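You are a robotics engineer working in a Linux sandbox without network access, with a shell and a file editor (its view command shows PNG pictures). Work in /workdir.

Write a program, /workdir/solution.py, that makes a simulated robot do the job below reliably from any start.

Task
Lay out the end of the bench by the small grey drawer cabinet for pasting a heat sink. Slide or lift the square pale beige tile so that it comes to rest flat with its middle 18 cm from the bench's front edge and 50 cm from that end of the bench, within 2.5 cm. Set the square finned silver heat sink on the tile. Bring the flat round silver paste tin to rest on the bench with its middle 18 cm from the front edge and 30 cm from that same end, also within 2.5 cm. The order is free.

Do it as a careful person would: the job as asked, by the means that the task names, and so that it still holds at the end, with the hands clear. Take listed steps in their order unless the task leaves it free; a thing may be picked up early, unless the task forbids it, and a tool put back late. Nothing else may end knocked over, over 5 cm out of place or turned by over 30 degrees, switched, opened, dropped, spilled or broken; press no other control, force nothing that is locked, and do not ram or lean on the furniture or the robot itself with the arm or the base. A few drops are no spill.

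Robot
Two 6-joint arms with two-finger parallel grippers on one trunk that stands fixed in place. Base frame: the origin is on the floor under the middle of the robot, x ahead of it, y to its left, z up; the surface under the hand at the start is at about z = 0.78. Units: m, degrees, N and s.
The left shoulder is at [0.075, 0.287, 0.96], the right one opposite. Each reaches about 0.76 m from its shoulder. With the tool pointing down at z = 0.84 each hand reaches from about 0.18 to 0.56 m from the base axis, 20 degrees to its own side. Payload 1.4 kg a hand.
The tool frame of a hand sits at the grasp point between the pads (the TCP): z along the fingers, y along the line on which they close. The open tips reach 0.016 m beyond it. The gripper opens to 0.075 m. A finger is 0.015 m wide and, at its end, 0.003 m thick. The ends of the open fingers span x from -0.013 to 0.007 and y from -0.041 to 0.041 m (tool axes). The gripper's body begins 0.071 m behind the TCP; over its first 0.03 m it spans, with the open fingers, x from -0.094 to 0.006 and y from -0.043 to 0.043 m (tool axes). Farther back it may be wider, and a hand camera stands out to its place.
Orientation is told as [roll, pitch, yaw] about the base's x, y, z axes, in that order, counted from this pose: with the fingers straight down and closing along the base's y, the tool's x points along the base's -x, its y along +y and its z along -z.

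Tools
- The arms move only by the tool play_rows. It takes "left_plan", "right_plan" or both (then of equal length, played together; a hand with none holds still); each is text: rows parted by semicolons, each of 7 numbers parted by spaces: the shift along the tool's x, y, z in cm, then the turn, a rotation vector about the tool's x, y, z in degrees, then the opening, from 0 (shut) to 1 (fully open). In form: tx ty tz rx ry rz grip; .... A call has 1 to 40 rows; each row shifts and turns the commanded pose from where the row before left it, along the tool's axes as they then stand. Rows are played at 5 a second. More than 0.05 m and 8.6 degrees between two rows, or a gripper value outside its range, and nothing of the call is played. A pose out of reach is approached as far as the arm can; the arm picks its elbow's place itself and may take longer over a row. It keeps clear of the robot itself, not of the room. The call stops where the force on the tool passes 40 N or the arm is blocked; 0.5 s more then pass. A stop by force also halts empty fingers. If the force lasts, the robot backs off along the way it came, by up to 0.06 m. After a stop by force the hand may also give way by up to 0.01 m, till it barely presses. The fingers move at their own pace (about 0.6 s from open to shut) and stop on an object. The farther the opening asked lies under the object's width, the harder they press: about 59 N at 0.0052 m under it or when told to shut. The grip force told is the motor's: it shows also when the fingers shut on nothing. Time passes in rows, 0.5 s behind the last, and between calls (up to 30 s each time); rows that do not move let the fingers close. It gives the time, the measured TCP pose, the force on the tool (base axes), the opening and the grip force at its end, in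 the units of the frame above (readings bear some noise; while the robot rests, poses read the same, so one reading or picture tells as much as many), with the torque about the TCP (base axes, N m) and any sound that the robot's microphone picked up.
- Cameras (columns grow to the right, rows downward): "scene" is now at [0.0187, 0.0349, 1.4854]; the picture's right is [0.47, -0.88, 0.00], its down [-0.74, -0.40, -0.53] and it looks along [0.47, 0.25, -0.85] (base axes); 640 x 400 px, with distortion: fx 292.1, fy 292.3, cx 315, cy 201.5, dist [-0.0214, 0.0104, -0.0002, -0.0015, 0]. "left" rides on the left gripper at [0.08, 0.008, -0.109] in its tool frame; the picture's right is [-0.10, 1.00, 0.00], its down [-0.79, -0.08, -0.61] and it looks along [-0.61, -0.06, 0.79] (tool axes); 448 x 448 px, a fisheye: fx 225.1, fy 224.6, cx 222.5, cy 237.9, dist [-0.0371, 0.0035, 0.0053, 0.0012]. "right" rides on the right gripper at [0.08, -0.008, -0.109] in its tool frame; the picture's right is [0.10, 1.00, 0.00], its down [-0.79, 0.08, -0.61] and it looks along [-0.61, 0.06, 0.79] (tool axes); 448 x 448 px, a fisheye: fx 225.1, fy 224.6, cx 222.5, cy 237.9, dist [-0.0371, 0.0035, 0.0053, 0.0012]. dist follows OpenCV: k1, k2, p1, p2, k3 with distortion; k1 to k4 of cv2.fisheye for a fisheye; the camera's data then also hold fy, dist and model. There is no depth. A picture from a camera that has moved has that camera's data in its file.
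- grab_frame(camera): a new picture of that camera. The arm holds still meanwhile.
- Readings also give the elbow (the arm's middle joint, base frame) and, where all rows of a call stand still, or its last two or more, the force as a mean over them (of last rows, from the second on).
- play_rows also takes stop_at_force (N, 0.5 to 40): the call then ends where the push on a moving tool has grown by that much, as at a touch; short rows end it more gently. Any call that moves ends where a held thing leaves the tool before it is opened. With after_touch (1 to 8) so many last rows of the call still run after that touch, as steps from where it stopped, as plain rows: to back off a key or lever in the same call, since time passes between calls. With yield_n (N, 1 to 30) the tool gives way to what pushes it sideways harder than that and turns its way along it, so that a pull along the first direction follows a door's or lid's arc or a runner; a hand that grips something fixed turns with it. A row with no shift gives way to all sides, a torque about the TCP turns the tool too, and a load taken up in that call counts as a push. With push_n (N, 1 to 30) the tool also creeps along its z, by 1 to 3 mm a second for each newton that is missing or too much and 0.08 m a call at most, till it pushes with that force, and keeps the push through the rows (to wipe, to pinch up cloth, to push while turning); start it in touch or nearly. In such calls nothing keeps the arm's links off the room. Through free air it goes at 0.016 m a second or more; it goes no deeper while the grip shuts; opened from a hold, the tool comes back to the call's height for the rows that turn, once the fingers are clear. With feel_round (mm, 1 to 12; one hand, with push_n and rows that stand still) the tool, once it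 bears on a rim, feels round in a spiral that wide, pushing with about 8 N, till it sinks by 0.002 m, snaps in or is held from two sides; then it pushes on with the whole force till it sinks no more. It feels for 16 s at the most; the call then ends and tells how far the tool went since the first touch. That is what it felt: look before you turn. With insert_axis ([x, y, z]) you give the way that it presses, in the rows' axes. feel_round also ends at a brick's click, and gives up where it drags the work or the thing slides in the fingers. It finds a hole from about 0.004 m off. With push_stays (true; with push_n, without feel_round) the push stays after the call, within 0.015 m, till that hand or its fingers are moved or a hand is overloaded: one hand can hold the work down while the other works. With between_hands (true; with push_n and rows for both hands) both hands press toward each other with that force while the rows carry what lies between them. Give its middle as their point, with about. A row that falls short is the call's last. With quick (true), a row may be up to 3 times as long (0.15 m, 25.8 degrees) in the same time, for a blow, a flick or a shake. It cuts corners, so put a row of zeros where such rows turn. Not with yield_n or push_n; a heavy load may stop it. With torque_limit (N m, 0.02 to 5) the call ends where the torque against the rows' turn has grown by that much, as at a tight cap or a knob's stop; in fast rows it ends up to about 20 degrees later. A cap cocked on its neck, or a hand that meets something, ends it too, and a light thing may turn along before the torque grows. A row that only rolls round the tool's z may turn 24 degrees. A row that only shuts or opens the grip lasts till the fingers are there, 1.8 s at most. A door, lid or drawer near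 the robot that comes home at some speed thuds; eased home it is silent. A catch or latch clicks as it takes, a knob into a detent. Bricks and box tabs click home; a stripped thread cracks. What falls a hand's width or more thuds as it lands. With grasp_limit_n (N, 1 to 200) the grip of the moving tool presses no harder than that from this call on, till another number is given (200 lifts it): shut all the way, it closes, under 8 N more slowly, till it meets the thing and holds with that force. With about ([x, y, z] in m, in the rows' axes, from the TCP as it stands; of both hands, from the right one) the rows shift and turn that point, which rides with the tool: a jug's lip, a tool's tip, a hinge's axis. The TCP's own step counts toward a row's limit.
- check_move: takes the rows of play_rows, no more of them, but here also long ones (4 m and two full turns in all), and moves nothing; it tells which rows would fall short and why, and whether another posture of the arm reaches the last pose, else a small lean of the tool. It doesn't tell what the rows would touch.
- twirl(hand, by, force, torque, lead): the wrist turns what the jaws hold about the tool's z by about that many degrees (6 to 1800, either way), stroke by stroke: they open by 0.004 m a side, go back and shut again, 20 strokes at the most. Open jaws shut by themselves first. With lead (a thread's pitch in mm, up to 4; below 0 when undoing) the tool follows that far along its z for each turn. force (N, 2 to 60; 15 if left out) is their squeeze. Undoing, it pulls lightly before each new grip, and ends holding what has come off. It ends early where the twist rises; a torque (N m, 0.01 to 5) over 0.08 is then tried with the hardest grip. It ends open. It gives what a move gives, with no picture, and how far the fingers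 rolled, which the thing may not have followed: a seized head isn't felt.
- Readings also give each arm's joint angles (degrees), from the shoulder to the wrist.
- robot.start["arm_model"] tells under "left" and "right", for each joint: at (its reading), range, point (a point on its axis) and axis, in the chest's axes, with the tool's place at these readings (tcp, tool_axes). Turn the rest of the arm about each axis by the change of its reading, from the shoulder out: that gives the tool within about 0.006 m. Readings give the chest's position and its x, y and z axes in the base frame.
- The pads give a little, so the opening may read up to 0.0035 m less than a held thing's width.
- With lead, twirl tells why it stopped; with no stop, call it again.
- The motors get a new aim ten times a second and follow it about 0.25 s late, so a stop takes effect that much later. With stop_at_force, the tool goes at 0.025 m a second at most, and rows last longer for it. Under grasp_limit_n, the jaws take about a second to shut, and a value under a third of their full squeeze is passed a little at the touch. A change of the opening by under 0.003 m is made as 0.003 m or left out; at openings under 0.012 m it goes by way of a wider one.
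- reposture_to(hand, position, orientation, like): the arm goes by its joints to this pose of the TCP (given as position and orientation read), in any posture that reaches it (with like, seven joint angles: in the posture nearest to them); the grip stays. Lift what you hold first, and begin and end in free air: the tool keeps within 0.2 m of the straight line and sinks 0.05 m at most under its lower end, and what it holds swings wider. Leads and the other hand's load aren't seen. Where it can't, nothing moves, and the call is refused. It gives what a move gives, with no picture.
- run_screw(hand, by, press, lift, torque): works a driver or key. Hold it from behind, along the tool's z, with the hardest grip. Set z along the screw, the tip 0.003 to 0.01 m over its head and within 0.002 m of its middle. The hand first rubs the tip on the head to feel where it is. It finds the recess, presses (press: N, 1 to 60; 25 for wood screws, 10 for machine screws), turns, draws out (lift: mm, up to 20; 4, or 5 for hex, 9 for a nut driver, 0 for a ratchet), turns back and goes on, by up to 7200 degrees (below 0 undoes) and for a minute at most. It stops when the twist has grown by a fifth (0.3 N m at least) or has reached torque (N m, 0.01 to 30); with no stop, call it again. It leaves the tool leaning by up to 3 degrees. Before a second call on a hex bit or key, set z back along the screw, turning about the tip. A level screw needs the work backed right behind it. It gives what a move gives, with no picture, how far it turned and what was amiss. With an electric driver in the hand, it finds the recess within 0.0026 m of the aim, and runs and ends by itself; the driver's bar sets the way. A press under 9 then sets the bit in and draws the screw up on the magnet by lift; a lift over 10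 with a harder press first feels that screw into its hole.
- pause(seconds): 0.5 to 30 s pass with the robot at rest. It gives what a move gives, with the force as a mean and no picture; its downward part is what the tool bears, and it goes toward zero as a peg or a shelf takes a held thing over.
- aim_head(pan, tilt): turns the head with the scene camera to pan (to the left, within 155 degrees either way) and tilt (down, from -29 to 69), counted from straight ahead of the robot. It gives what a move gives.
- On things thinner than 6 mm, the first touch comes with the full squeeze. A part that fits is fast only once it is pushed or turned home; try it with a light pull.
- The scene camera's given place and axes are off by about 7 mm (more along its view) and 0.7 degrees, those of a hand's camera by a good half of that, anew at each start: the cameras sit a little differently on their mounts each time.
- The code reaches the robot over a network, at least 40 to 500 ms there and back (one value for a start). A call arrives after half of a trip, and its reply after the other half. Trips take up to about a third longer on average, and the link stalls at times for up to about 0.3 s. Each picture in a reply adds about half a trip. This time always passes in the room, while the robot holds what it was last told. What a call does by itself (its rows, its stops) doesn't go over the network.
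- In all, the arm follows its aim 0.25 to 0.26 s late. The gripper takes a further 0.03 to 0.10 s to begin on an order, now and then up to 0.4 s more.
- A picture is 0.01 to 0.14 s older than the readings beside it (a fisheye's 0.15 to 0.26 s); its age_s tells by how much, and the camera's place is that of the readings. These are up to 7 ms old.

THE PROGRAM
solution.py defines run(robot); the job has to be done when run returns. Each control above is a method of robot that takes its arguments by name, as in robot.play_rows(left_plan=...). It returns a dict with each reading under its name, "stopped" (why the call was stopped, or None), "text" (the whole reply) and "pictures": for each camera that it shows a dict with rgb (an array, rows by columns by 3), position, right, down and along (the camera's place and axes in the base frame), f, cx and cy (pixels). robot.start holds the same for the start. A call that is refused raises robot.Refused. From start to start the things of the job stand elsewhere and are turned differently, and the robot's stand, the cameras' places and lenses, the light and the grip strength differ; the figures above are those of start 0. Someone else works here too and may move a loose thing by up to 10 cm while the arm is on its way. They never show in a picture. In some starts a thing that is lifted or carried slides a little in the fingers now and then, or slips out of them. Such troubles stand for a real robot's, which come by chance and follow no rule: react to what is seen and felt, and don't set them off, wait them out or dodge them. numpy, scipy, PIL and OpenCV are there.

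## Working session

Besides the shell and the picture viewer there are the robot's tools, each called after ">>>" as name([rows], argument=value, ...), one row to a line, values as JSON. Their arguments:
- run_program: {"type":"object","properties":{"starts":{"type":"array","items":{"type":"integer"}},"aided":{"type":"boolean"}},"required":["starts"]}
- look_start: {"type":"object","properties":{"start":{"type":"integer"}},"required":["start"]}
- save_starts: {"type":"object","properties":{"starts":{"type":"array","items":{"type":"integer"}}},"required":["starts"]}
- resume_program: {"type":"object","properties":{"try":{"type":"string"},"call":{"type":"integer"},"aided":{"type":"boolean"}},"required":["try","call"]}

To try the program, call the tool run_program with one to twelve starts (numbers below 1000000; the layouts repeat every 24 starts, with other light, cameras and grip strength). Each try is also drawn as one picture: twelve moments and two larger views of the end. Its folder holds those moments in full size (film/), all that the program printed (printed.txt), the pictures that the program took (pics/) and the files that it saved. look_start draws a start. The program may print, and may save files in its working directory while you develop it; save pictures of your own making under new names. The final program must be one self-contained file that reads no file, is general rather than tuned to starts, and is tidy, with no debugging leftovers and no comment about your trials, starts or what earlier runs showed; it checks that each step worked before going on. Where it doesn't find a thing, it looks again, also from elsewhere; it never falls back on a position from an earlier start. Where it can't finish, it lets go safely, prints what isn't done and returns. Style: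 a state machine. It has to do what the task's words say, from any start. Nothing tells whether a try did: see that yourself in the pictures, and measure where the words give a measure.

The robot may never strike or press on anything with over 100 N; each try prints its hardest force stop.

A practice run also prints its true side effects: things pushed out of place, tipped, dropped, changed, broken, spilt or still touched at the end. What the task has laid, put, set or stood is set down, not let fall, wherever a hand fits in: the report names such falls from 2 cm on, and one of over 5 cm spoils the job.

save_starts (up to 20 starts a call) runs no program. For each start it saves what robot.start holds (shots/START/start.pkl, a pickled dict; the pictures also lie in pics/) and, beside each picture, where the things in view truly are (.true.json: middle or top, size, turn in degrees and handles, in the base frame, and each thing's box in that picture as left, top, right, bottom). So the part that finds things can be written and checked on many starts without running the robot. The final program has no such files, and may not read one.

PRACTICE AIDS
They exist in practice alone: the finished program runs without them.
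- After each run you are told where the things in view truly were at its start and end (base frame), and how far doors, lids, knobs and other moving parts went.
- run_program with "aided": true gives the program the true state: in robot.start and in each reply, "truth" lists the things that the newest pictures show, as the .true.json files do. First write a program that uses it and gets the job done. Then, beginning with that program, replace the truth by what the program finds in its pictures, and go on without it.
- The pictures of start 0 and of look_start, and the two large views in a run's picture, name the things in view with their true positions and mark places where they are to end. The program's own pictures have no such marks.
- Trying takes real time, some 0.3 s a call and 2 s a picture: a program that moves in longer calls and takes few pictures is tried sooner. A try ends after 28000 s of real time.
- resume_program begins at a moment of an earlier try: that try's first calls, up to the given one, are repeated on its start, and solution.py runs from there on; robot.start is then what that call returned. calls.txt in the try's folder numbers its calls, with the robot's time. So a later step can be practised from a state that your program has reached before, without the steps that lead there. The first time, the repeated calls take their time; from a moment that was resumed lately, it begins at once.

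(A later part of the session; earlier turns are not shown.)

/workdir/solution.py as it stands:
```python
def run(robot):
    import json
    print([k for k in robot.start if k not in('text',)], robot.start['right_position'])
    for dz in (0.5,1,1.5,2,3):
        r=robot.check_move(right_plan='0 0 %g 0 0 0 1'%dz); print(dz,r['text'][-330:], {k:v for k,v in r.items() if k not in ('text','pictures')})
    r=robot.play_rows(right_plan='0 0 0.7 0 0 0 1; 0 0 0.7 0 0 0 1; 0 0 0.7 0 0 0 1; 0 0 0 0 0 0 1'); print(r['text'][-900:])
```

```bash
cd /workdir && cat build.sh && ./build.sh && wc -l src/*.py solution.py && cat src/80_job.py
```

```text
#!/bin/sh
cd /workdir
if [ "$1" = final ]; then cat src/*.py > solution.py; else (cat src/*.py; sed 's/VERBOSE/0/' dev/debug.py) > solution.py; fi
python3 -c "compile(open('/workdir/solution.py').read(),'s','exec')"
   113 src/10_head.py
   170 src/20_view.py
    98 src/30_bench.py
   203 src/40_eye.py
   112 src/45_world.py
    70 src/50_kin.py
   371 src/60_plan.py
   172 src/70_arm.py
   299 src/80_job.py
  1679 solution.py
  3287 total


# ---------------------------------------------------------------- the job

AIMED_AT = {TILE: 0.008, SINK: 0.012, TIN: 0.008}
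GOOD_ENOUGH = {TILE: 0.016, SINK: 0.020, TIN: 0.018}
HEAD_POSES = ((5, 60), (25, 62), (-12, 55), (8, 46), (5, 68))
LOOKOUTS = (("left", 0.10, 0.12), ("left", 0.10, 0.32), ("right", 0.10, 0.45), ("right", 0.10, 0.65))
GRIP_FORCE = 30
MOST_STEPS = 30
MOST_TROUBLES = 20


class State(Enum):
    SURVEY = "survey"
    SEARCH = "search"
    CHOOSE = "choose"
    APPROACH = "approach"
    PUSH = "push"
    GRASP = "grasp"
    CARRY = "carry"
    SET_DOWN = "set_down"
    WITHDRAW = "withdraw"
    WRAP_UP = "wrap_up"
    FINISHED = "finished"


def level_fix(fitted, pose, thing):
    """Read a fit against a thing as news of the thing's place; of the tool it only tells height and tilt."""
    twist = rotvec(fitted.axes @ pose.axes.T)[2]
    shift = (pose.position - fitted.position) * [1, 1, 0]
    middle = Pose(at_height(thing.xy, 0.0), np.eye(3)).spun(-twist, fitted.position).shifted(shift)
    return (fitted.spun(-twist, fitted.position).shifted(shift),
            replace(thing, xy=middle.position[:2], yaw=thing.yaw - twist))


class Job:
    """The state machine. Each state is a method that gives the next state, or raises Trouble."""

    def __init__(self, robot):
        self.robot = robot
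        self.arms = {hand: Arm(robot, hand) for hand in HANDS}
        self.arm = self.arms["left"]
        self.scene = None
        self.world = None
        self.step = None
        self.held = None
        self.doubts = []
        self.steps = 0
        self.touch_ups = dict.fromkeys(SHAPES, 0)

    def run(self):
        state, troubles = State.SURVEY, 0
        while state != State.FINISHED:
            try:
                state = getattr(self, state.value)()
            except Trouble as trouble:
                print(f"Trouble in {state.value}: {trouble}")
                troubles += 1
                if state in (State.APPROACH, State.PUSH, State.GRASP):
                    self.arm.failures.append(self.step.contact)
                state = State.WITHDRAW if troubles < MOST_TROUBLES else State.WRAP_UP

    # ---- finding out how things stand

    def park(self):
        for self.arm in self.arms.values():
            self.arm.park(self.world)

    def survey(self):
        """Map the bench with the head camera, from other angles too if something is missing."""
        self.park()
        best = None
        for pan, tilt in HEAD_POSES:
            self.robot.aim_head(pan=pan, tilt=tilt)
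            view = View(self.robot.grab_frame(camera="scene")["pictures"]["scene"])
            world = map_bench(view)
            if world and (best is None or len(world.things) > len(best.things)):
                self.scene, best = view, world
                if len(best.things) == len(SHAPES):
                    break
        self.world = best
        if best is None:
            return State.WRAP_UP
        return State.CHOOSE if len(best.things) == len(SHAPES) else State.SEARCH

    def search(self):
        """Look from above with the hand cameras for what the head camera doesn't show."""
        bench, things = self.world.bench, self.world.things
        for hand, from_front, from_end in LOOKOUTS:
            self.arm = arm = self.arms[hand]
            lookout = tip_pose(bench.place(from_front, from_end), BENCH_Z + 0.13, TOOL_DOWN)
            if arm.spare(lookout) < MIN_SPARE or clearance(self.world, arm, [lookout], FULL_OPENING)[0] < 0.03:
                continue
            arm.come_to(self.world, lookout)
            view = arm.look()
            for shape, thing in things.items():
                pose, borne_out = sight(view, arm.pose, thing, self.world.marks([shape]), 0.05)
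                if borne_out:
                    arm.correct(pose)
                    break
            things = {**find_things(mounted(view, arm.pose), bench), **things}
            arm.park(self.world)
            if len(things) == len(SHAPES):
                break
        self.world = World(bench, things, Clutter(self.scene, bench, things))
        return State.CHOOSE

    def miss(self, shape):
        """How far a thing is from where it belongs; infinite if that isn't known."""
        if self.world is None or not {shape, TILE if shape == SINK else shape} <= self.world.things.keys():
            return np.inf
        return length(self.world.things[shape].xy - goal_of(self.world, shape)[0])

    def allowance(self, shape):
        """How far off a thing may stay: little at first, more after each touch-up or once it bears a load."""
        if self.world.riders(shape):
            return GOOD_ENOUGH[shape]
        return min(AIMED_AT[shape] + 0.003 * self.touch_ups[shape], GOOD_ENOUGH[shape])

    def choose(self):
        misplaced = [shape for shape in SHAPES if shape in self.world.things and self.miss(shape) > self.allowance(shape)]
        if not misplaced or self.steps >= MOST_STEPS:
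            return State.WRAP_UP
        self.steps += 1
        near = [shape for shape in misplaced if self.miss(shape) < GOOD_ENOUGH[shape]]
        self.step = next(filter(None, plans(self.world, self.arms, misplaced)), None)
        for shape in near:
            self.touch_ups[shape] += self.step is None or self.step.thing.shape == shape
        if self.step is None:
            return State.CHOOSE if near else State.WRAP_UP
        self.arm = self.arms[self.step.hand]
        return State.APPROACH

    def is_new_doubt(self, thing):
        """Note that a thing seems to have been moved; False if the head camera has found it unmoved after such a doubt."""
        if any(old.shape == thing.shape and length(old.xy - thing.xy) < 0.005 for old in self.doubts):
            return False
        self.doubts.append(thing)
        return True

    # ---- getting to a thing

    def approach(self):
        """Bring the fingers down beside the thing, correcting the arm's pose by its camera on the way."""
        arm, step, thing = self.arm, self.step, self.step.thing
        arm.come_to(self.world, step.far)
        pose, borne_out = sight(arm.look(), arm.pose, thing, self.world.marks([thing.shape]), 0.05)
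        if pose is None:
            raise Trouble(f"the {thing.shape.name} isn't where it was")
        if not borne_out and self.is_new_doubt(thing):
            raise Trouble(f"the {thing.shape.name} seems to have been moved")
        arm.correct(pose)
        if min(arm.spare(step.hover), arm.spare(step.contact)) < 0.6 * MIN_SPARE:
            raise Trouble("this way is out of reach")
        arm.grip = step.opening / FULL_OPENING
        arm.reach(step.hover, 0.003, step=0.012)
        for _ in range(3):
            pose = sight_again(arm.look(), arm.pose, thing)
            if pose is not None:
                arm.correct(pose)
            elif self.is_new_doubt(thing):
                raise Trouble(f"the {thing.shape.name} seems to have been moved")
            if arm.miss(step.hover) < 0.004:
                break
            arm.reach(step.hover)
        arm.move(step.contact)
        if arm.miss(step.contact) > 0.007:
            raise Trouble("the fingers met something on the way down")
        return State.PUSH if isinstance(step, Push) else State.GRASP

    # ---- sliding

    def track(self, thing, window):
        """Where the thing is now, by the hand camera."""
        arm = self.arm
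        fitted = sight_thing(arm.look(), arm.pose, thing, window)
        if fitted is None:
            raise Trouble(f"lost sight of the {thing.shape.name}")
        pose, thing = level_fix(fitted, arm.pose, thing)
        arm.correct(pose)
        self.world = self.world.moved(thing)
        return thing

    def push(self):
        """Push in short strides, steering by where the thing is seen after each."""
        arm, step = self.arm, self.step
        thing = self.track(step.thing, 0.02)
        way = (step.goal - step.thing.xy) / length(step.goal - step.thing.xy)
        aside = np.array([-way[1], way[0]])
        axes, stuck = step.contact.axes, 0.0
        while (left := (step.goal - thing.xy) @ way) > 0.003:
            stride = min(left, 0.025)
            steer = np.clip((step.goal - thing.xy) @ aside / max(left - 0.02, stride), -0.3, 0.3)
            start = arm.pose.apply(FINGERTIP)[:2]
            end = start + stride * (way + steer * aside)
            if left > 0.05:
                axes = straightened(self.world, arm, step, end, axes)
            arm.move(tip_pose(end, BENCH_Z + PUSH_HEIGHT, axes, step.opening))
            moved = self.track(replace(thing, xy=thing.xy + arm.pose.apply(FINGERTIP)[:2] - start), 0.025)
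            stuck = stuck + stride if (moved.xy - thing.xy) @ way < 0.2 * stride else 0
            thing = moved
            if stuck > 0.03:
                raise Trouble(f"the {thing.shape.name} doesn't follow the fingers")
        arm.relax()
        arm.move(arm.pose.shifted(at_height(-0.008 * way, 0.002)))
        return State.WITHDRAW

    # ---- lifting

    def holds(self, shape):
        return abs(self.arm.opening - shape.width + 0.001) < 0.004

    def grasp(self):
        arm, step = self.arm, self.step
        arm.set_opening(0.0, grasp_limit_n=GRIP_FORCE)
        arm.play([arm.command] * 3)
        if not self.holds(step.thing.shape):
            raise Trouble(f"the fingers didn't close on the {step.thing.shape.name}")
        across = arm.pose.axes[:2, 1]
        middle = step.thing.xy + across * ((arm.pose.position[:2] - step.thing.xy) @ across)
        self.held = arm.pose, replace(step.thing, xy=middle, yaw=step.route[0].yaw)
        return State.CARRY

    def bear_to(self, station):
        self.arm.reach(carried(*self.held, station), 0.004, step=0.012)
        if not self.holds(station.shape):
            raise Trouble(f"the {station.shape.name} has slipped")

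    def sight_tile(self):
        """Correct the pose of the loaded hand by the tile; False if the tile isn't seen."""
        grasp, thing = self.held
        view = self.arm.look().without(grasp.local(thing.block()), margin=6)
        pose = sight_thing(view, self.arm.pose, self.world.things[TILE], 0.04)
        if pose is not None:
            self.arm.correct(pose)
        return pose is not None

    def carry(self):
        """Carry the thing low over the bench; if it is to go on the tile and the tile has gone, take it back."""
        step, onto_tile, tile_seen = self.step, self.step.goal.foot > BENCH_Z, False
        for station in step.route:
            self.bear_to(station)
            if onto_tile and length(station.xy - step.goal.xy) < 0.14:
                tile_seen |= self.sight_tile()
        if onto_tile and not tile_seen and self.is_new_doubt(self.world.things[TILE]):
            print("The tile seems to have been moved")
            step.route, step.goal = step.route[::-1], self.held[1]
            return State.CARRY
        if onto_tile:
            self.bear_to(step.route[-1])
        return State.SET_DOWN

    def lower(self, pose):
        """Take the held thing down to pose, and on till it is borne."""
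        arm = self.arm
        for depth in np.arange(0.004, 0.03, 0.005):
            arm.move(pose.shifted(-UP * depth), step=0.004, learn=False)
            if arm.pose.position[2] > pose.position[2] - depth + 0.004:
                break

    def set_down(self):
        self.lower(carried(*self.held, self.step.goal))
        self.held = None
        self.world = self.world.moved(self.step.goal)
        return State.WITHDRAW

    # ---- letting go

    def withdraw(self):
        """Set down what is still held, let go, and lift the fingers clear."""
        arm, held, self.held = self.arm, self.held, None
        if held and self.holds(held[1].shape):
            self.lower(arm.pose)
        arm.relax()
        if arm.grip == 0:
            arm.set_opening(FULL_OPENING)
        rise = BENCH_Z + 0.05 - arm.pose.apply(FINGERTIP)[2]
        if rise > 0:
            arm.move(arm.pose.shifted(UP * rise))
        return State.SURVEY

    def wrap_up(self):
        try:
            if not self.arm.parked:
                self.withdraw()
            self.park()
        except Trouble as trouble:
            print(f"Not done: the hands aren't parked ({trouble})")
        for shape in SHAPES:
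            if self.miss(shape) == np.inf:
                print(f"Not done: the {shape.name} or its place wasn't found")
            elif self.miss(shape) > GOOD_ENOUGH[shape]:
                print(f"Not done: the {shape.name} is {100 * self.miss(shape):.1f} cm from its place")
        return State.FINISHED


def run(robot):
    Job(robot).run()
```

```bash
cd /workdir && cat src/10_head.py src/70_arm.py
```

```text
"""Lay out the end of the bench for pasting a heat sink.

A state machine surveys the bench with the head camera, picks the next step (push the tile, carry the
heat sink, carry the tin), does it under the eye of a hand camera, and surveys again until all is in place.
"""
import copy
import itertools
from dataclasses import dataclass, replace
from enum import Enum

import cv2
import numpy as np
from scipy import ndimage
from scipy.spatial.transform import Rotation

BENCH_Z = 0.78
UP = np.array([0.0, 0.0, 1.0])
HANDS = ("left", "right")


# ---------------------------------------------------------------- geometry

def turn(rotvec):
    return Rotation.from_rotvec(rotvec).as_matrix()


def rotvec(matrix):
    return Rotation.from_matrix(matrix).as_rotvec()


def heading(angle):
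    return np.array([np.cos(angle), np.sin(angle)])


def bearing(vector):
    return float(np.arctan2(vector[1], vector[0]))


def wrap(angle, period=2 * np.pi):
    return (angle + period / 2) % period - period / 2


def at_height(xy, z):
    xy = np.asarray(xy, float)
    return np.concatenate([xy, np.broadcast_to(z, xy.shape[:-1])[..., None]], axis=-1)


def length(vector):
    return np.linalg.norm(vector, axis=-1)


@dataclass(frozen=True)
class Shape:
    name: str
    width: float
    height: float
    is_round: bool
    bevel: float = 0.0

    @property
    def radius(self):
        return self.width / 2 * (1 if self.is_round else np.sqrt(2))


TILE = Shape("tile", 0.100, 0.008, False)
SINK = Shape("heat sink", 0.060, 0.023, False)
TIN = Shape("paste tin", 0.055, 0.018, True, bevel=0.0012)
SHAPES = (TILE, SINK, TIN)
GOALS = {TILE: (0.18, 0.50), TIN: (0.18, 0.30)}  # from the bench's front edge and from its end


@dataclass
class Thing:
    """A thing that lies flat: its middle, its turn and the height of what it rests on."""
    shape: Shape
    xy: np.ndarray
    yaw: float = 0.0
    foot: float = BENCH_Z
    match: float = 0.0

    @property
    def top(self):
        return self.foot + self.shape.height

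    def outline(self, count=48):
        """Points along the outline in the plane, and their outward normals."""
        half = self.shape.width / 2
        if self.shape.is_round:
            normals = heading(np.arange(count) * 2 * np.pi / count).T
            return self.xy + half * normals, normals
        per_side = count // 4
        angles = np.repeat(self.yaw + np.arange(4) * np.pi / 2, per_side)
        along = np.tile(np.linspace(-0.85, 0.85, per_side), 4)[:, None]
        normals = heading(angles).T
        return self.xy + half * (normals + along * heading(angles + np.pi / 2).T), normals

    def corners(self):
        """Points in the plane whose hull is the footprint."""
        count = 12 if self.shape.is_round else 4
        return self.xy + self.shape.radius * heading(self.yaw + (np.arange(count) + 0.5) * 2 * np.pi / count).T

    def block(self):
        """Points whose hull is the whole thing."""
        return np.vstack([at_height(self.corners(), z) for z in (self.foot, self.top)])

    def gap(self, xy):
        """Signed distance of points in the plane from the outline."""
        offset = np.asarray(xy)[..., :2] - self.xy
        if self.shape.is_round:
            return length(offset) - self.shape.width / 2
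        local = np.abs(offset @ np.array([heading(self.yaw), heading(self.yaw + np.pi / 2)]).T)
        local -= self.shape.width / 2
        return length(np.maximum(local, 0)) + np.minimum(local.max(axis=-1), 0)


# ---------------------------------------------------------------- moving an arm

JOINT_PLAY = np.radians([0.2, 0.55, 0.42, 0.32, 0.27, 0.25])
MOST_SAG = np.radians([1.5, 2.0, 2.5, 4.0, 4.0, 2.0])
PARKING = {"left": (0.22, 0.38, 1.02), "right": (0.22, -0.40, 1.02)}
BRISK, SLOW = 0.025, 0.007
ROWS_PER_CALL = 40


class Trouble(Exception):
    """A step didn't go as it should."""


class Arm:
    """An arm with its gripper and camera. Poses are those on the head camera's map.

    shift and twist take the motors' readings to the map; they are learnt from the hand camera, and twist
    swings round with the arm.
    lead and sag take the wanted joint angles to a command that makes up for friction and load.
    """

    def __init__(self, robot, hand):
        self.robot, self.hand = robot, hand
        self.link = Linkage(robot.start, hand)
        self.eye = Eye()
        self.shift, self.twist = np.zeros(3), np.zeros(3)
        self.lead, self.sag = np.zeros(6), np.zeros(6)
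        self.note(robot.start)
        self.command = self.read
        self.grip = min(self.opening / FULL_OPENING, 1.0)
        self.parked = False
        self.failures = []
        self.eye.view(robot.start["pictures"][hand], self.read, self.opening)

    def note(self, reply):
        self.read = read_pose(reply, self.hand)
        self.opening = reply[f"{self.hand}_opening"]

    def swing(self, pose):
        return turn(UP * bearing(pose.apply(self.link.wrist) - self.link.base))

    def on_map(self, read):
        return Pose(read.position + self.shift, turn(self.swing(read) @ self.twist) @ read.axes)

    def as_read(self, pose):
        read = Pose(pose.position - self.shift, pose.axes)
        for _ in range(2):
            read = Pose(read.position, turn(-self.swing(read) @ self.twist) @ pose.axes)
        return read

    @property
    def pose(self):
        return self.on_map(self.read)

    def correct(self, pose):
        """Take this as the pose in which the tool truly is."""
        self.shift = pose.position - self.read.position
        self.twist = self.swing(self.read).T @ rotvec(pose.axes @ self.read.axes.T)

    def joints_for(self, pose):
        return self.link.angles(self.as_read(pose))

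    def spare(self, pose):
        return self.link.spare(self.as_read(pose))

    def look(self):
        picture = self.robot.grab_frame(camera=self.hand)["pictures"][self.hand]
        return self.eye.view(picture, self.read, self.opening)

    def plan_for(self, commands):
        """The argument of play_rows or check_move that commands these poses, a row each."""
        rows = [[*100 * a.local(b.position), *np.degrees(rotvec(a.axes.T @ b.axes)), self.grip]
                for a, b in zip([self.command, *commands], commands)]
        return {f"{self.hand}_plan": "; ".join(" ".join(f"{value:.4f}" for value in row) for row in rows)}

    def can_follow(self, poses):
        """Ask the robot whether the parked arm could go through these poses, with a margin toward its own body."""
        nearer = [pose.shifted(at_height(-0.01 * heading(bearing(pose.position)), -0.004)) for pose in poses]
        path = self.way_home(None, nearer[0])[::-4] + [self.joints_for(pose) for pose in nearer]
        try:
            reply = self.robot.check_move(**self.plan_for([self.link.pose(angles) for angles in path]))
        except self.robot.Refused:
            return False
        return "fall short" not in reply["text"]

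    def distrust(self, contact):
        """How often a step has failed that began about here."""
        return sum(length(old.position - contact.position) < 0.02 and length(rotvec(old.axes @ contact.axes.T)) < 0.2
                   for old in self.failures)

    def play(self, commands, **options):
        """Command these poses, a row each."""
        for first in range(0, len(commands), ROWS_PER_CALL):
            batch = commands[first:first + ROWS_PER_CALL]
            try:
                reply = self.robot.play_rows(**self.plan_for(batch), **options)
            except self.robot.Refused as refusal:
                raise Trouble(f"the move was refused: {refusal}") from refusal
            self.note(reply)
            self.command, self.parked = batch[-1], False
            if reply["stopped"] or "out of reach" in reply["text"]:
                self.command, self.lead, self.sag = self.read, np.zeros(6), np.zeros(6)
                raise Trouble(reply["stopped"] or "the arm fell short")

    def follow(self, path, learn=True):
        """Take the joints through these sets of angles; with learn, what they fall short by is made up next time."""
        joints, commands = self.link.angles(self.read), [self.command]
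        for goal in path:
            self.lead = np.clip(self.lead + 6 * (goal - joints), -JOINT_PLAY, JOINT_PLAY)
            commands += between(commands[-1], self.link.pose(goal + self.lead - self.sag), 0.045, 0.14)
            joints = goal
        self.play(commands[1:] + commands[-1:])
        if learn:
            self.sag = np.clip(self.sag + 0.7 * (self.link.angles(self.read) - joints), -MOST_SAG, MOST_SAG)

    def move(self, *poses, step=SLOW, learn=True):
        """Move the tool through these poses in straight lines."""
        stations = [self.pose, *poses]
        way = [pose for a, b in zip(stations, stations[1:]) for pose in between(a, b, step, 4 * step)]
        self.follow([self.joints_for(pose) for pose in way], learn)

    def miss(self, pose):
        return length(self.pose.position - pose.position)

    def reach(self, pose, tolerance=0.0025, step=SLOW):
        """Move to a pose in free air and make good what is missing."""
        for _ in range(3):
            self.move(pose, step=step)
            if self.miss(pose) < tolerance:
                break

    def relax(self):
        """Stop leaning on whatever the tool touches."""
        self.lead, self.sag = np.zeros(6), np.zeros(6)
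        self.play(between(self.command, self.read, 0.01, 0.05))

    def set_opening(self, opening, **options):
        self.grip = opening / FULL_OPENING
        self.play([self.command] * 4, **options)

    def way_home(self, world, low):
        """Joint angles from a pose over the bench to the parking place, by the way with the most room."""
        home = self.link.angles(Pose(np.array(PARKING[self.hand]), TOOL_DOWN))
        back = self.link.base[:2] - low.position[:2]
        options = []
        for rise, retreat in itertools.product((0.0, 0.04, 0.08), (0.0, 0.06, 0.12)):
            via = low.shifted(at_height(retreat * back / length(back), rise))
            if (rise or retreat) and (world is None or self.spare(via) < MIN_SPARE):
                continue
            path = [self.joints_for(pose) for pose in [low, *between(low, via, BRISK)]]
            path += list(np.linspace(path[-1], home, int(np.abs(home - path[-1]).max() / 0.07) + 2)[1:])
            if world is None:
                return path
            poses = [self.on_map(self.link.pose(angles)) for angles in path]
            gaps = clearance(world, self, poses, FULL_OPENING)
            gaps = np.minimum(gaps, tool_points(poses, FINGERTIP)[:, 2] - BENCH_Z)
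            wanted = np.minimum(gaps[0] + 0.3 * length(tool_points(poses, np.zeros(3)) - low.position), 0.07)
            options.append((min((gaps - wanted).min(), 0.0) - 0.02 * (rise + retreat), path))
        return max(options, key=lambda option: option[0])[1]

    def park(self, world):
        if not self.parked:
            self.follow(self.way_home(world, self.pose)[1:])
            if self.opening < FULL_OPENING - 0.002:
                self.set_opening(FULL_OPENING)
            self.parked = True

    def come_to(self, world, pose):
        """Go from the parking place to a pose over the bench."""
        self.follow(self.way_home(world, pose)[::-1])
```

```bash
cd /workdir && cat src/45_world.py src/50_kin.py src/60_plan.py
```

```text
# ---------------------------------------------------------------- what stands on the bench

GOOD_MATCH = 0.72
CLUTTER_HEIGHT = 0.05
PULL_SET_BACK, PULL_DEPTH, PULL_LOWEST = 0.02, 0.018, 0.03


def prism_gap(flat_gap, height_gap):
    return np.where((flat_gap > 0) & (height_gap > 0), np.hypot(flat_gap, height_gap), np.maximum(flat_gap, height_gap))


def candidates(view, shape, bench):
    """Where the shape may be lying on the bench, the likeliest first."""
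    plan = Plan(bench.place(0.0, 0.85) - 0.12, bench.place(0.45, 0.0) + 0.1, 0.002)
    from_front, from_end = bench.measure(plan.xy)
    allowed = (from_front > -0.02) & (from_front < 0.45) & (from_end > -0.01)
    found = [settle(view, guess) for guess in guesses(view, shape, plan, BENCH_Z, allowed)]
    return sorted(found, key=lambda thing: -thing.match)


def sink_on(view, tile):
    """The heat sink on this tile, or None. On the bright tile only the sides that face the camera may show."""
    corners = at_height(tile.corners(), tile.top)
    view = view.without(*zip(corners, np.roll(corners, 1, axis=0)))
    plan = Plan(tile.xy - 0.13, tile.xy + 0.13, 0.002)
    found = [settle(view, guess) for guess in guesses(view, SINK, plan, tile.top, tile.gap(plan.xy) < 0, least=0.12)]
    return max((sink for sink in found if sink.match > 0.18), key=lambda sink: sink.match, default=None)


def find_things(view, bench):
    things = {}
    for shape in (SINK, TIN):
        things.update({shape: thing for thing in candidates(view, shape, bench)[:1] if thing.match > GOOD_MATCH})
    for tile in candidates(view, TILE, bench):
        on_bench = SINK in things and tile.gap(things[SINK].xy) > 0
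        rider = None if on_bench or tile.match < 0.4 else sink_on(view, tile)
        if rider:
            tile = settle(view.without(rider.block()), tile)
        if tile.match > (0.55 if rider else GOOD_MATCH):
            return {**things, TILE: tile, **({SINK: rider} if rider else {})}
    return things


class Clutter:
    """Everything else that lies on the dark bench top, as a map of the distance from it."""

    def __init__(self, view, bench, things):
        self.plan = Plan(bench.place(0.0, 0.9) - 0.12, bench.place(0.55, 0.0) + 0.1, 0.004)
        pixels = view.project(at_height(self.plan.xy, BENCH_Z))
        colour = np.stack([view.sample(pixels, cv2.blur(view.rgb[..., k], (2, 2))) for k in range(3)], axis=-1)
        colour = np.log(colour + 20)
        from_front, from_end = bench.measure(self.plan.xy)
        depth, width = bench.cabinet
        open_top = (from_front > 0.015) & (from_end > 0.015) & ((from_front < depth - 0.01) | (from_end > width + 0.04))
        open_top &= view.without(*(thing.block() for thing in things.values()), margin=4).sees(pixels)
        colour -= np.median(colour[open_top], axis=0)
        odd = open_top & ((colour.mean(axis=-1) > 0.55) | (np.ptp(colour, axis=-1) > 0.35))
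        odd = ndimage.binary_opening(odd, np.ones((2, 2)))
        self.distance = ndimage.distance_transform_edt(~odd) * self.plan.cell

    def gap(self, xy):
        return self.distance[self.plan.index(xy)] - self.plan.cell


@dataclass
class World:
    bench: Bench
    things: dict
    clutter: Clutter

    def moved(self, thing):
        return replace(self, things={**self.things, thing.shape: thing})

    def without(self, *shapes):
        return replace(self, things={shape: thing for shape, thing in self.things.items() if shape not in shapes})

    def riders(self, shape):
        """The things that rest on this one."""
        below = self.things[shape]
        return [other for other, thing in self.things.items() if other != shape and thing.foot >= below.top - 1e-6
                and below.gap(thing.xy) < 0]

    def cabinet_gap(self, points):
        from_front, from_end = self.bench.measure(points)
        depth, width = self.bench.cabinet
        body = prism_gap(depth - from_front, from_end - width)
        pulls = prism_gap(depth + PULL_SET_BACK - from_front, from_end - width - PULL_DEPTH)
        return np.minimum(body, prism_gap(pulls, BENCH_Z + PULL_LOWEST - points[..., 2]))

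    def gap(self, points, but=()):
        """The distance of points from the cabinet, the clutter and the things."""
        gaps = [self.cabinet_gap(points), prism_gap(self.clutter.gap(points), points[..., 2] - BENCH_Z - CLUTTER_HEIGHT)]
        gaps += [prism_gap(thing.gap(points), points[..., 2] - thing.top)
                 for shape, thing in self.things.items() if shape not in but]
        return np.min(gaps, axis=0)

    def marks(self, but=()):
        """The edges by which a hand camera can tell where it is."""
        lying = [thing for shape, thing in self.things.items() if shape not in but and thing.foot == BENCH_Z]
        return [thing_edges(thing) for thing in lying] + bench_edges(self.bench)


def map_bench(view):
    """The world as a picture of the head camera shows it; None if the bench's end or the cabinet isn't found."""
    bench = find_bench(view)
    if bench is None:
        return None
    things = find_things(view, bench)
    bench.cabinet = find_cabinet(view.without(*(thing.block() for thing in things.values())), bench)
    return bench.cabinet and World(bench, things, Clutter(view, bench, things))


# ---------------------------------------------------------------- the arms' build

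TOOL_DOWN = np.diag([-1.0, 1.0, -1.0])


def tool_axes(yaw, tilt, lean=0.0):
    """The fingers point down, tipped forward by tilt and sideways by lean; forward is the heading yaw."""
    return Rotation.from_euler("yxz", [-tilt, lean, yaw]).as_matrix() @ TOOL_DOWN


def read_pose(reply, hand):
    axes = Rotation.from_euler("xyz", reply[f"{hand}_orientation"], degrees=True).as_matrix() @ TOOL_DOWN
    return Pose(np.array(reply[f"{hand}_position"], float), axes)


class Linkage:
    """Closed-form kinematics. Angles: swing, shoulder, elbow, wrist pitch, wrist side, roll."""

    def __init__(self, start, hand):
        model = start["arm_model"][hand]
        used = [0, 1, 3, 4, 5, 6]
        chest = Pose(np.array(start["chest position"]), np.array(start["chest axes"]).T)
        points = chest.apply(np.array(model["point"])[used])
        axes = np.array(model["axis"])[used] @ chest.axes.T
        tool = Pose(chest.apply(model["tcp"]), chest.axes @ np.array(model["tool_axes"]).T)
        wrist = points[5] + axes[5] * ((points[4] - points[5]) @ axes[5])
        self.base = np.array([*points[0, :2], points[1, 2]])
        self.links = [length(b - a) for a, b in zip([self.base, *points[1:4]], [*points[1:4], wrist])]
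        self.wrist = tool.axes.T @ (wrist - tool.position)
        angles = self.angles(tool)
        senses = np.array([np.sign(rotvec(self.pose(angles + step).axes @ self.pose(angles).axes.T) @ axis)
                           for step, axis in zip(0.01 * np.eye(6), axes)])
        travel = np.radians(np.array(model["range"])[used] - np.array(model["at"])[used, None])
        self.limits = np.sort(angles[:, None] + senses[:, None] * travel, axis=1)

    def solve(self, pose):
        """The joint angles for a pose, and the length by which the arm could still stretch."""
        offset, upper, fore, neck = self.links
        wrist = pose.apply(self.wrist) - self.base
        swing = bearing(wrist)
        out, side = at_height(heading(swing), 0.0), at_height(heading(swing + np.pi / 2), 0.0)
        x, _, z = pose.axes.T
        pitch = np.arctan2(z[2], z @ out)
        span = np.array([wrist @ out - offset, wrist[2]]) - neck * heading(pitch)
        bend = -np.arccos(np.clip((span @ span - upper ** 2 - fore ** 2) / (2 * upper * fore), -1, 1))
        shoulder = bearing(span) - np.arctan2(fore * np.sin(bend), upper + fore * np.cos(bend))
        level = np.sin(pitch) * out - np.cos(pitch) * UP
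        roll = np.arctan2(np.cross(level, x) @ z, level @ x)
        angles = [swing, shoulder, bend, pitch - shoulder - bend, np.arcsin(np.clip(z @ side, -1, 1)), roll]
        return np.array(angles), upper + fore - length(span)

    def angles(self, pose):
        return self.solve(pose)[0]

    def pose(self, angles):
        swing, shoulder, bend, flex, aside, roll = angles
        out, side = at_height(heading(swing), 0.0), at_height(heading(swing + np.pi / 2), 0.0)
        ways = [np.cos(a) * out + np.sin(a) * UP for a in np.cumsum([0, shoulder, bend, flex])]
        z = np.cos(aside) * ways[3] + np.sin(aside) * side
        x = turn(z * roll) @ np.cross(side, ways[3])
        axes = np.stack([x, np.cross(z, x), z], axis=1)
        return Pose(self.base + np.array(self.links) @ np.array(ways) - axes @ self.wrist, axes)

    def spare(self, pose):
        """How much reach is left at this pose, in m; a joint near its stop counts 2 mm a degree."""
        angles, stretch = self.solve(pose)
        room = np.minimum(angles - self.limits[:, 0], self.limits[:, 1] - angles).min()
        return min(stretch, 0.002 * np.degrees(room))


# ---------------------------------------------------------------- planning

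FINGERTIP = np.array([0.006, 0.0, 0.016])
PAD = np.array([-0.003, 0.0, 0.007])
GRIP_HEIGHT = 0.005
PUSH_HEIGHT = 0.0035
CARRY_HEIGHT = 0.013
OVER_TILE = 0.02
GRIP_TILTS = (10, 20, 30, 35, 40, 44, 48)
MIN_CLEARANCE = 0.006
MIN_SPARE = 0.02
IN_EASY_REACH = (0.42, 0.0)


def gripper_balls(opening):
    """The gripper as balls (x, y, z, radius) in the tool's frame: the fingers, and all that is behind them."""
    fingers = []
    for z in (0.016, 0.006, -0.004, -0.016, -0.03, -0.048, -0.064):
        outer = np.interp(z, *FINGER_OUTER_EDGE[::-1, [2, 1]].T) - (FULL_OPENING - opening) / 2
        far = np.interp(z, [-0.064, -0.03, 0.0, 0.016], [-0.056, -0.038, -0.02, -0.006])
        fingers += [(x, side * y, z, 0.0) for side in (1, -1)
                    for x, y in ((0.006, outer), (0.006, opening / 2), ((far + 0.006) / 2, outer), (far, opening / 2))]
    carriage = np.linspace(-1, 1, 9) * (opening / 2 + 0.02)
    body = [(x, y, -0.076, 0.01) for x in (-0.084, -0.004) for y in carriage]
    body += [(x, y, -0.076, 0.01) for x in (-0.064, -0.044, -0.024) for y in carriage[[0, -1]]]
    body += [(x, y, -0.091, 0.01) for x in (-0.084, -0.004) for y in (-0.033, -0.011, 0.011, 0.033)]
    body += [(-0.044, 0, -0.125, 0.035), (-0.044, 0, -0.166, 0.04), (0.088, 0, -0.119, 0.02), (0.045, 0, -0.115, 0.01)]
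    return np.array(fingers), np.array(body)


def wrist_balls(link, poses):
    """The wrist's two motors as balls (x, y, z, radius) at each pose; one stands out away from the shoulder."""
    centre = tool_points(poses, link.wrist)
    side = np.cross(UP, centre - link.base)
    out = np.cross([pose.axes[:, 2] for pose in poses], side)
    side, out = side / length(side)[:, None], out / length(out)[:, None]
    balls = np.array([(0.055, 0, 0, 0.034), (0, 0, -0.074, 0.055),
                      *[(0.089, *0.019 * heading(angle), 0.014) for angle in np.arange(6) * np.pi / 3]])
    return centre[:, None] + balls[:, :3] @ np.stack([out, side, np.cross(out, side)], axis=1), balls[:, 3]


def tool_points(poses, points):
    return np.array([pose.apply(points) for pose in poses])


def clearance(world, arm, poses, opening, handled=()):
    """The hand's least distance from anything at each pose; the fingers may touch the handled things."""
    fingers, body = gripper_balls(opening)
    gaps = world.gap(tool_points(poses, fingers[:, :3]), handled).min(axis=1)
    for points, radii in ((tool_points(poses, body[:, :3]), body[:, 3]), wrist_balls(arm.link, poses)):
        gaps = np.minimum(gaps, (np.minimum(world.gap(points), points[..., 2] - BENCH_Z) - radii).min(axis=1))
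    return gaps


def tip_pose(xy, z, axes, opening=0.0):
    """The pose with the middle between the fingertips over xy and the lower tip at height z."""
    droop = abs(axes[2, 1]) * (opening / 2 + 0.003)
    return Pose(at_height(xy, z + droop) - axes @ FINGERTIP, axes)


def between(start, end, step, angle_step=0.1):
    """Poses along the straight line from start (left out) to end."""
    spin = rotvec(end.axes @ start.axes.T)
    count = int(np.ceil(max(length(end.position - start.position) / step, length(spin) / angle_step, 1)))
    return [Pose(start.position + share * (end.position - start.position), turn(share * spin) @ start.axes)
            for share in np.arange(1, count + 1) / count]


def forward(pose):
    """The level direction in which the hand camera looks."""
    return heading(bearing(pose.axes[:, 1]) - np.pi / 2)


def approach_to(world, arm, contact, thing, opening):
    """Where to look from afar and where to hover before the fingers go down to contact; None if there is no room."""
    rise = thing.top + 0.012 - contact.apply(FINGERTIP)[2]
    hover = contact.shifted(UP * max(rise, 0.02))
    options = []
    for back, aside, up in itertools.product((0.05, 0.08), (0.0, 0.04, -0.04), (0.035, 0.055)):
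        shift = at_height(-back * forward(contact) + aside * contact.axes[:2, 1], up)
        far = hover.shifted(shift)
        way = between(hover, far, 0.015)
        gaps = clearance(world, arm, way, opening)
        if min(arm.spare(far), arm.spare(hover)) > MIN_SPARE / 2 and gaps.min() > MIN_CLEARANCE:
            options.append((min(gaps[-1], 0.045) - 0.05 * length(shift), far))
    return (max(options, key=lambda option: option[0])[1], hover) if options else None


@dataclass
class Push:
    hand: str
    thing: Thing
    goal: np.ndarray
    opening: float
    contact: Pose
    far: Pose = None
    hover: Pose = None


@dataclass
class Carry:
    hand: str
    thing: Thing
    goal: Thing
    contact: Pose
    far: Pose
    hover: Pose
    route: list
    opening: float = FULL_OPENING


def push_start(thing, way, axes, opening):
    """The pose with both fingertips just behind the thing, straddling the line along which it is to go."""
    ends = np.array([[x, side * (opening / 2 + 0.001), z] for side in (1, -1)
                     for x, z in ((0.006, 0.016), (-0.012, 0.016), (0.006, 0.016 - thing.shape.height))])
    pose = tip_pose(thing.xy, BENCH_Z + PUSH_HEIGHT, axes, opening)
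    backs = np.arange(0.0, 0.12, 0.001)
    gaps = thing.gap(pose.apply(ends)[None, :, :2] - backs[:, None, None] * way).min(axis=1)
    return pose.shifted(at_height(-way * backs[np.flatnonzero(gaps < 0.007)[-1] + 1], 0.0))


def push_length(world, arm, push, way, most):
    """How far this push can go, and the least clearance and spare reach on the way."""
    thing, others = push.thing, world.without(push.thing.shape)
    steps = np.linspace(0, most, int(most / 0.015) + 2)
    poses = [push.contact.shifted(at_height(way * step, 0.0)) for step in steps]
    spare = np.array([arm.spare(pose.shifted(at_height(way * 0.012, 0.0))) for pose in poses])
    gaps = clearance(others, arm, poses, push.opening)
    gaps[0] = min(gaps[0], clearance(world, arm, poses[:1], push.opening, [thing.shape])[0])
    outline = np.vstack([thing.outline(24)[0], thing.corners()])
    room = others.gap(at_height(outline + steps[:, None, None] * way, BENCH_Z)).min(axis=1)
    edge_room = np.minimum(*world.bench.measure(thing.xy + steps[:, None] * way))
    free = ((spare > MIN_SPARE) & (gaps > MIN_CLEARANCE) & (room > min(0.01, room[0] - 0.001))
            & (edge_room > min(thing.shape.width / 2, edge_room[0] - 0.001)))
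    count = len(free) if free.all() else int(np.argmin(free))
    return (steps[count - 1], gaps[:count].min(), spare[:count].min()) if count else (0.0, 0.0, 0.0)


def pushes(world, arms, thing, course, distance):
    """The two-finger pushes along a course that are at most this long, each with its worth."""
    way, low = heading(course), thing.shape == TILE
    opening = FULL_OPENING if low else 0.5 * thing.shape.width
    leans = (0,) if low else (0, 8, -8, 16, -16)
    for hand, pulls, tilt, lean in itertools.product(HANDS, (True, False), (0, 8, 16, 24, 32, 40), leans):
        axes = tool_axes(course + np.pi * pulls, np.radians(tilt), np.radians(lean))
        push = Push(hand, thing, thing.xy, opening, push_start(thing, way, axes, opening))
        if arms[hand].spare(push.contact) > MIN_SPARE and not (low and tilt > 24 and not pulls):
            travel, gap, spare = push_length(world, arms[hand], push, way, distance)
            comfort = 15 * min(gap, 0.02) + 6 * min(spare, 0.045) - 0.005 * abs(tilt - 8) - 0.008 * abs(lean)
            yield comfort + 0.2 * pulls - 0.15 * arms[hand].distrust(push.contact), replace(push, goal=thing.xy + way * travel)


def straightened(world, arm, push, tip, axes):
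    """The axes for a pull with the fingertips at tip: more upright if there is room, so that the fingers don't ride up."""
    upright = turn(0.1 * axes[:, 1]) @ axes
    if push.thing.shape != TILE or axes[:2, 2] @ forward(push.contact) < 0.25:
        return axes
    pose = tip_pose(tip, BENCH_Z + PUSH_HEIGHT, upright)
    roomy = arm.spare(pose) > 1.5 * MIN_SPARE and clearance(world, arm, [pose], push.opening, [TILE])[0] > 0.03
    return upright if roomy else axes


def best_push(world, arms, options):
    """Of these pushes, each with its worth, the best that there is room to approach."""
    for _, push in sorted(options, key=lambda option: -option[0]):
        arm, end = arms[push.hand], push.contact.shifted(at_height(push.goal - push.thing.xy, 0.0))
        approach = approach_to(world, arm, push.contact, push.thing, push.opening)
        if approach and arm.can_follow([*approach, push.contact, end]):
            return replace(push, far=approach[0], hover=approach[1])
    return None


def plan_push(world, arms, thing, goal, least_gain):
    """The best straight push that takes a thing at least this share of the way to goal."""
    distance, options = length(goal - thing.xy), []
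    for veer in np.radians([0, 20, -20, 40, -40, 60, -60]):
        for worth, push in pushes(world, arms, thing, bearing(goal - thing.xy) + veer, distance * np.cos(veer)):
            gain = 1 - length(goal - push.goal) / distance
            if gain > least_gain:
                options.append((gain + worth, push))
    return best_push(world, arms, options)


def grasp_choices(thing):
    """Lists of (yaw, skew, short, aside, lean): first the plain grasps, then those for tight places.

    The fingers may stand skew to a square thing, stop short of its middle, come down aside of it, or lean.
    """
    if thing.shape.is_round:
        yaws = np.radians(np.arange(-120, 121, 10))
        return (itertools.product(yaws, [0], [0], [0], [0]),
                itertools.product(yaws, [0], (0.003, 0.009), (0.006, -0.006), np.radians([0, 8, -8])))
    yaws, skews, shorts = thing.yaw + np.arange(4) * np.pi / 2, np.radians([0, 6, -6, 12, -12]), (0.0, 0.009, 0.018)
    return (itertools.product(yaws, skews, shorts, [0], [0]),
            itertools.product(yaws, skews[:3], shorts, (0.003, -0.003), [0]))


def grasps(world, arm, thing):
    """Ways to take hold of a thing, best first: each with its worth, and the thing as the jaws will leave it."""
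    handled = [thing.shape] + [TILE] * (thing.foot > BENCH_Z)
    found, most_room = [], 0.0
    for choices in grasp_choices(thing):
        for (yaw, skew, short, aside, lean), tilt in itertools.product(choices, GRIP_TILTS):
            gripped = replace(thing, xy=thing.xy + aside * heading(yaw + np.pi / 2), yaw=thing.yaw + skew)
            axes = tool_axes(yaw + skew, np.radians(tilt), lean)
            tip = gripped.xy - short * heading(yaw) + (axes @ (FINGERTIP - PAD))[:2]
            pose = tip_pose(tip, thing.foot + GRIP_HEIGHT, axes, FULL_OPENING)
            spare = arm.spare(pose)
            if spare < MIN_SPARE:
                continue
            gap = clearance(world, arm, [pose, pose.shifted(UP * 0.02)], FULL_OPENING, handled).min()
            if gap > MIN_CLEARANCE:
                most_room = max(most_room, gap)
                awkwardness = 1.2 * (abs(skew) + abs(lean)) + 12 * short + 20 * abs(aside) + (tilt / 80) ** 3
                awkwardness += 0.15 * arm.distrust(pose)
                found.append((50 * min(gap, 0.02) + 8 * min(spare, 0.06) - awkwardness, pose, gripped))
        if most_room > 0.012:
            break
    return sorted(found, key=lambda grasp: -grasp[0])


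def carried(grasp, thing, goal):
    """The tool's pose when the thing, held as in grasp, stands at goal."""
    pose = grasp.spun(goal.yaw - thing.yaw, at_height(thing.xy, 0.0))
    return pose.shifted(at_height(goal.xy - thing.xy, goal.foot - thing.foot))


def route_clearance(world, arm, grasp, thing, stations):
    """The least clearance of the gripper and of the thing in it, carried through the stations."""
    poses = [carried(grasp, thing, station) for station in stations]
    poses = [pose for a, b in zip(poses, poses[1:]) for pose in between(a, b, 0.015, 0.2)]
    load = grasp.local(np.vstack([at_height(thing.outline(16)[0], thing.foot), thing.block()]))
    others = world.without(thing.shape)
    gaps = np.minimum(clearance(others, arm, poses, thing.shape.width), others.gap(tool_points(poses, load)).min(axis=1))
    from_start = length(np.array([pose.position for pose in poses]) - poses[0].position)
    return (gaps + np.maximum(0.02 - from_start, 0.0)).min(), poses


def plan_route(world, arm, grasp, thing, goal):
    """Stations from over the thing to over its goal: low, round the other things rather than over them."""
    way = (goal.xy - thing.xy) / max(length(goal.xy - thing.xy), 1e-6)
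    detours = sorted(itertools.product((0.5, 0.25, 0.75, 0.0), np.arange(-5, 6) * 0.03), key=lambda d: abs(d[1]))
    cramped = world.cabinet_gap(thing.block() + UP * CARRY_HEIGHT).min() < 0.012
    for extra in (0.0, 0.008, 0.02):
        first = replace(thing, xy=thing.xy - 0.03 * cramped * forward(grasp), foot=thing.foot + CARRY_HEIGHT + extra)
        last = replace(goal, foot=goal.foot + max(CARRY_HEIGHT + extra, OVER_TILE * (goal.foot > BENCH_Z)))
        for share, aside in detours:
            xy = thing.xy + share * (goal.xy - thing.xy) + aside * np.array([-way[1], way[0]])
            via = replace(first, xy=xy, yaw=thing.yaw + share * (goal.yaw - thing.yaw))
            stations = [first, via, last]
            if goal.foot > BENCH_Z and length(goal.xy - xy) > 0.14:
                stations.insert(2, replace(last, xy=goal.xy + 0.13 * (xy - goal.xy) / length(goal.xy - xy)))
            elif goal.foot > BENCH_Z:
                stations = [replace(station, foot=last.foot) for station in stations]
            if min(world.bench.measure(xy)) < min(0.06, *world.bench.measure(thing.xy)) - 0.001:
                continue
            gap, poses = route_clearance(world, arm, grasp, thing, stations)
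            if gap > 0.011 and min(arm.spare(pose) for pose in poses) > MIN_SPARE:
                return stations
    return None


def landings(world, arm, grasp, thing, xy, foot):
    """The turns in which a held thing can be set down at xy, best first, each with its worth."""
    found = []
    for spin in np.radians(np.arange(-120, 121, 6)):
        goal = replace(thing, xy=xy, foot=foot, yaw=thing.yaw + spin)
        pose = carried(grasp, thing, goal)
        spare = min(arm.spare(pose), arm.spare(pose.shifted(UP * 0.04)))
        if spare > MIN_SPARE + 0.01:
            gap = clearance(world.moved(goal), arm, [pose], FULL_OPENING,
                            [thing.shape] + [TILE] * (foot > BENCH_Z))[0]
            askew = abs(wrap(goal.yaw - world.things[TILE].yaw, np.pi / 2)) if foot > BENCH_Z else 0.0
            if gap > MIN_CLEARANCE:
                found.append((20 * min(gap, 0.02) + 8 * min(spare, 0.06) - 0.05 * abs(spin) - 0.3 * askew, goal))
    return sorted(found, key=lambda landing: -landing[0])


def plan_carry(world, arms, shape, xy, foot=BENCH_Z):
    """The best way to pick a thing up and set it down at xy with one hand."""
    thing = world.things[shape]
    options = []
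    for hand in HANDS:
        tilts = set()
        for worth, grasp, gripped in grasps(world, arms[hand], thing):
            tilt = round(grasp.axes[2, 2], 2)
            if tilt not in tilts:
                tilts.add(tilt)
                options += [(worth + extra, hand, grasp, gripped, goal)
                            for extra, goal in landings(world, arms[hand], grasp, gripped, xy, foot)[:6:3]]
    for _, hand, grasp, gripped, goal in sorted(options, key=lambda option: -option[0])[:12]:
        approach = approach_to(world, arms[hand], grasp, thing, FULL_OPENING)
        route = approach and plan_route(world, arms[hand], grasp, gripped, goal)
        if route and arms[hand].can_follow([*approach, grasp, *(carried(grasp, gripped, at) for at in [*route, goal])]):
            return Carry(hand, thing, goal, grasp, *approach, route)
    return None


def carries_aside(world, arms, shape, keep_clear=()):
    """Ways to carry a thing to a free spot where it is easy to take again, away from the points in keep_clear."""
    if not any(grasps(world, arm, world.things[shape]) for arm in arms.values()):
        return
    grid = world.bench.place(*np.meshgrid(np.arange(0.08, 0.25, 0.03), np.arange(0.08, 0.72, 0.03))).reshape(-1, 2)
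    room = world.gap(at_height(grid, BENCH_Z), [shape])
    for xy in keep_clear:
        room = np.minimum(room, length(grid - xy) - TILE.radius)
    spots = grid[(room > shape.radius + 0.035) & (length(grid - world.things[shape].xy) > 0.05)]
    for spot in spots[np.argsort(length(spots - IN_EASY_REACH))][:16:2]:
        carry = plan_carry(world, arms, shape, spot)
        if carry:
            yield carry


def plan_delivery(world, arms, shape, xy, foot):
    """Carry a thing to xy; where no one hand reaches both places, carry it to where the other can take over."""
    if world.without(shape, *[TILE] * (foot > BENCH_Z)).gap(at_height(xy, BENCH_Z)) < shape.radius + 0.005:
        return None
    relays = (carry for carry in carries_aside(world, arms, shape)
              if plan_carry(world.moved(carry.goal), arms, shape, xy, foot))
    return plan_carry(world, arms, shape, xy, foot) or next(relays, None)


def goal_of(world, shape):
    """Where a thing belongs: its middle and the height of what it is to rest on."""
    if shape == SINK:
        return world.things[TILE].xy, world.things[TILE].top
    return world.bench.place(*GOALS[shape]), BENCH_Z


def plan_direct(world, arms, shape):
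    """A step that takes a thing all or most of the way to where it belongs."""
    xy, foot = goal_of(world, shape)
    if shape != TILE:
        return plan_delivery(world, arms, shape, xy, foot)
    return None if world.riders(TILE) else plan_push(world, arms, world.things[TILE], xy, 0.7)


def plan_nudge(world, arms, shape, way_on):
    """A short push in any direction to a place from which way_on finds a step; the more room there, the better."""
    thing, options = world.things[shape], []
    for course, distance in itertools.product(np.radians(np.arange(0, 360, 15)), (0.04, 0.07)):
        there = replace(thing, xy=thing.xy + distance * heading(course))
        room = world.gap(at_height(there.xy, BENCH_Z), [shape]) - shape.radius
        full = [(worth + 15 * min(room, 0.04) - 3 * distance, push) for worth, push in
                pushes(world, arms, thing, course, distance) if length(push.goal - there.xy) < 0.001]
        if full and way_on(world.moved(there)):
            options += full
    return best_push(world, arms, options)


def plans(world, arms, misplaced):
    """Steps that bring the job on, the most useful first; None stands for one that can't be done."""
    ready = [shape for shape in misplaced if shape != SINK or (TILE in world.things and TILE not in misplaced)]
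    lane = []
    if TILE in misplaced:
        lane = list(np.linspace(world.things[TILE].xy, goal_of(world, TILE)[0], 9))
    tin_goal = goal_of(world, TIN)[0]
    for shape in ready:
        if shape != TIN or all(length(tin_goal - xy) > TILE.radius + TIN.radius + 0.02 for xy in lane):
            yield plan_direct(world, arms, shape)
    blockers = [(other, lane + [tin_goal] * (shape == TIN)) for shape, other in itertools.product(ready, (SINK, TIN))
                if other != shape and other in world.things and plan_direct(world.without(other), arms, shape)]
    for blocker, keep_clear in blockers:
        yield next(carries_aside(world, arms, blocker, keep_clear), None)
    if TILE in misplaced and not world.riders(TILE):
        yield plan_push(world, arms, world.things[TILE], goal_of(world, TILE)[0], 0.15)
    for shape in ready:
        if world.things[shape].foot == BENCH_Z and not world.riders(shape):
            yield plan_nudge(world, arms, shape, lambda after, shape=shape: plan_direct(after, arms, shape))
```

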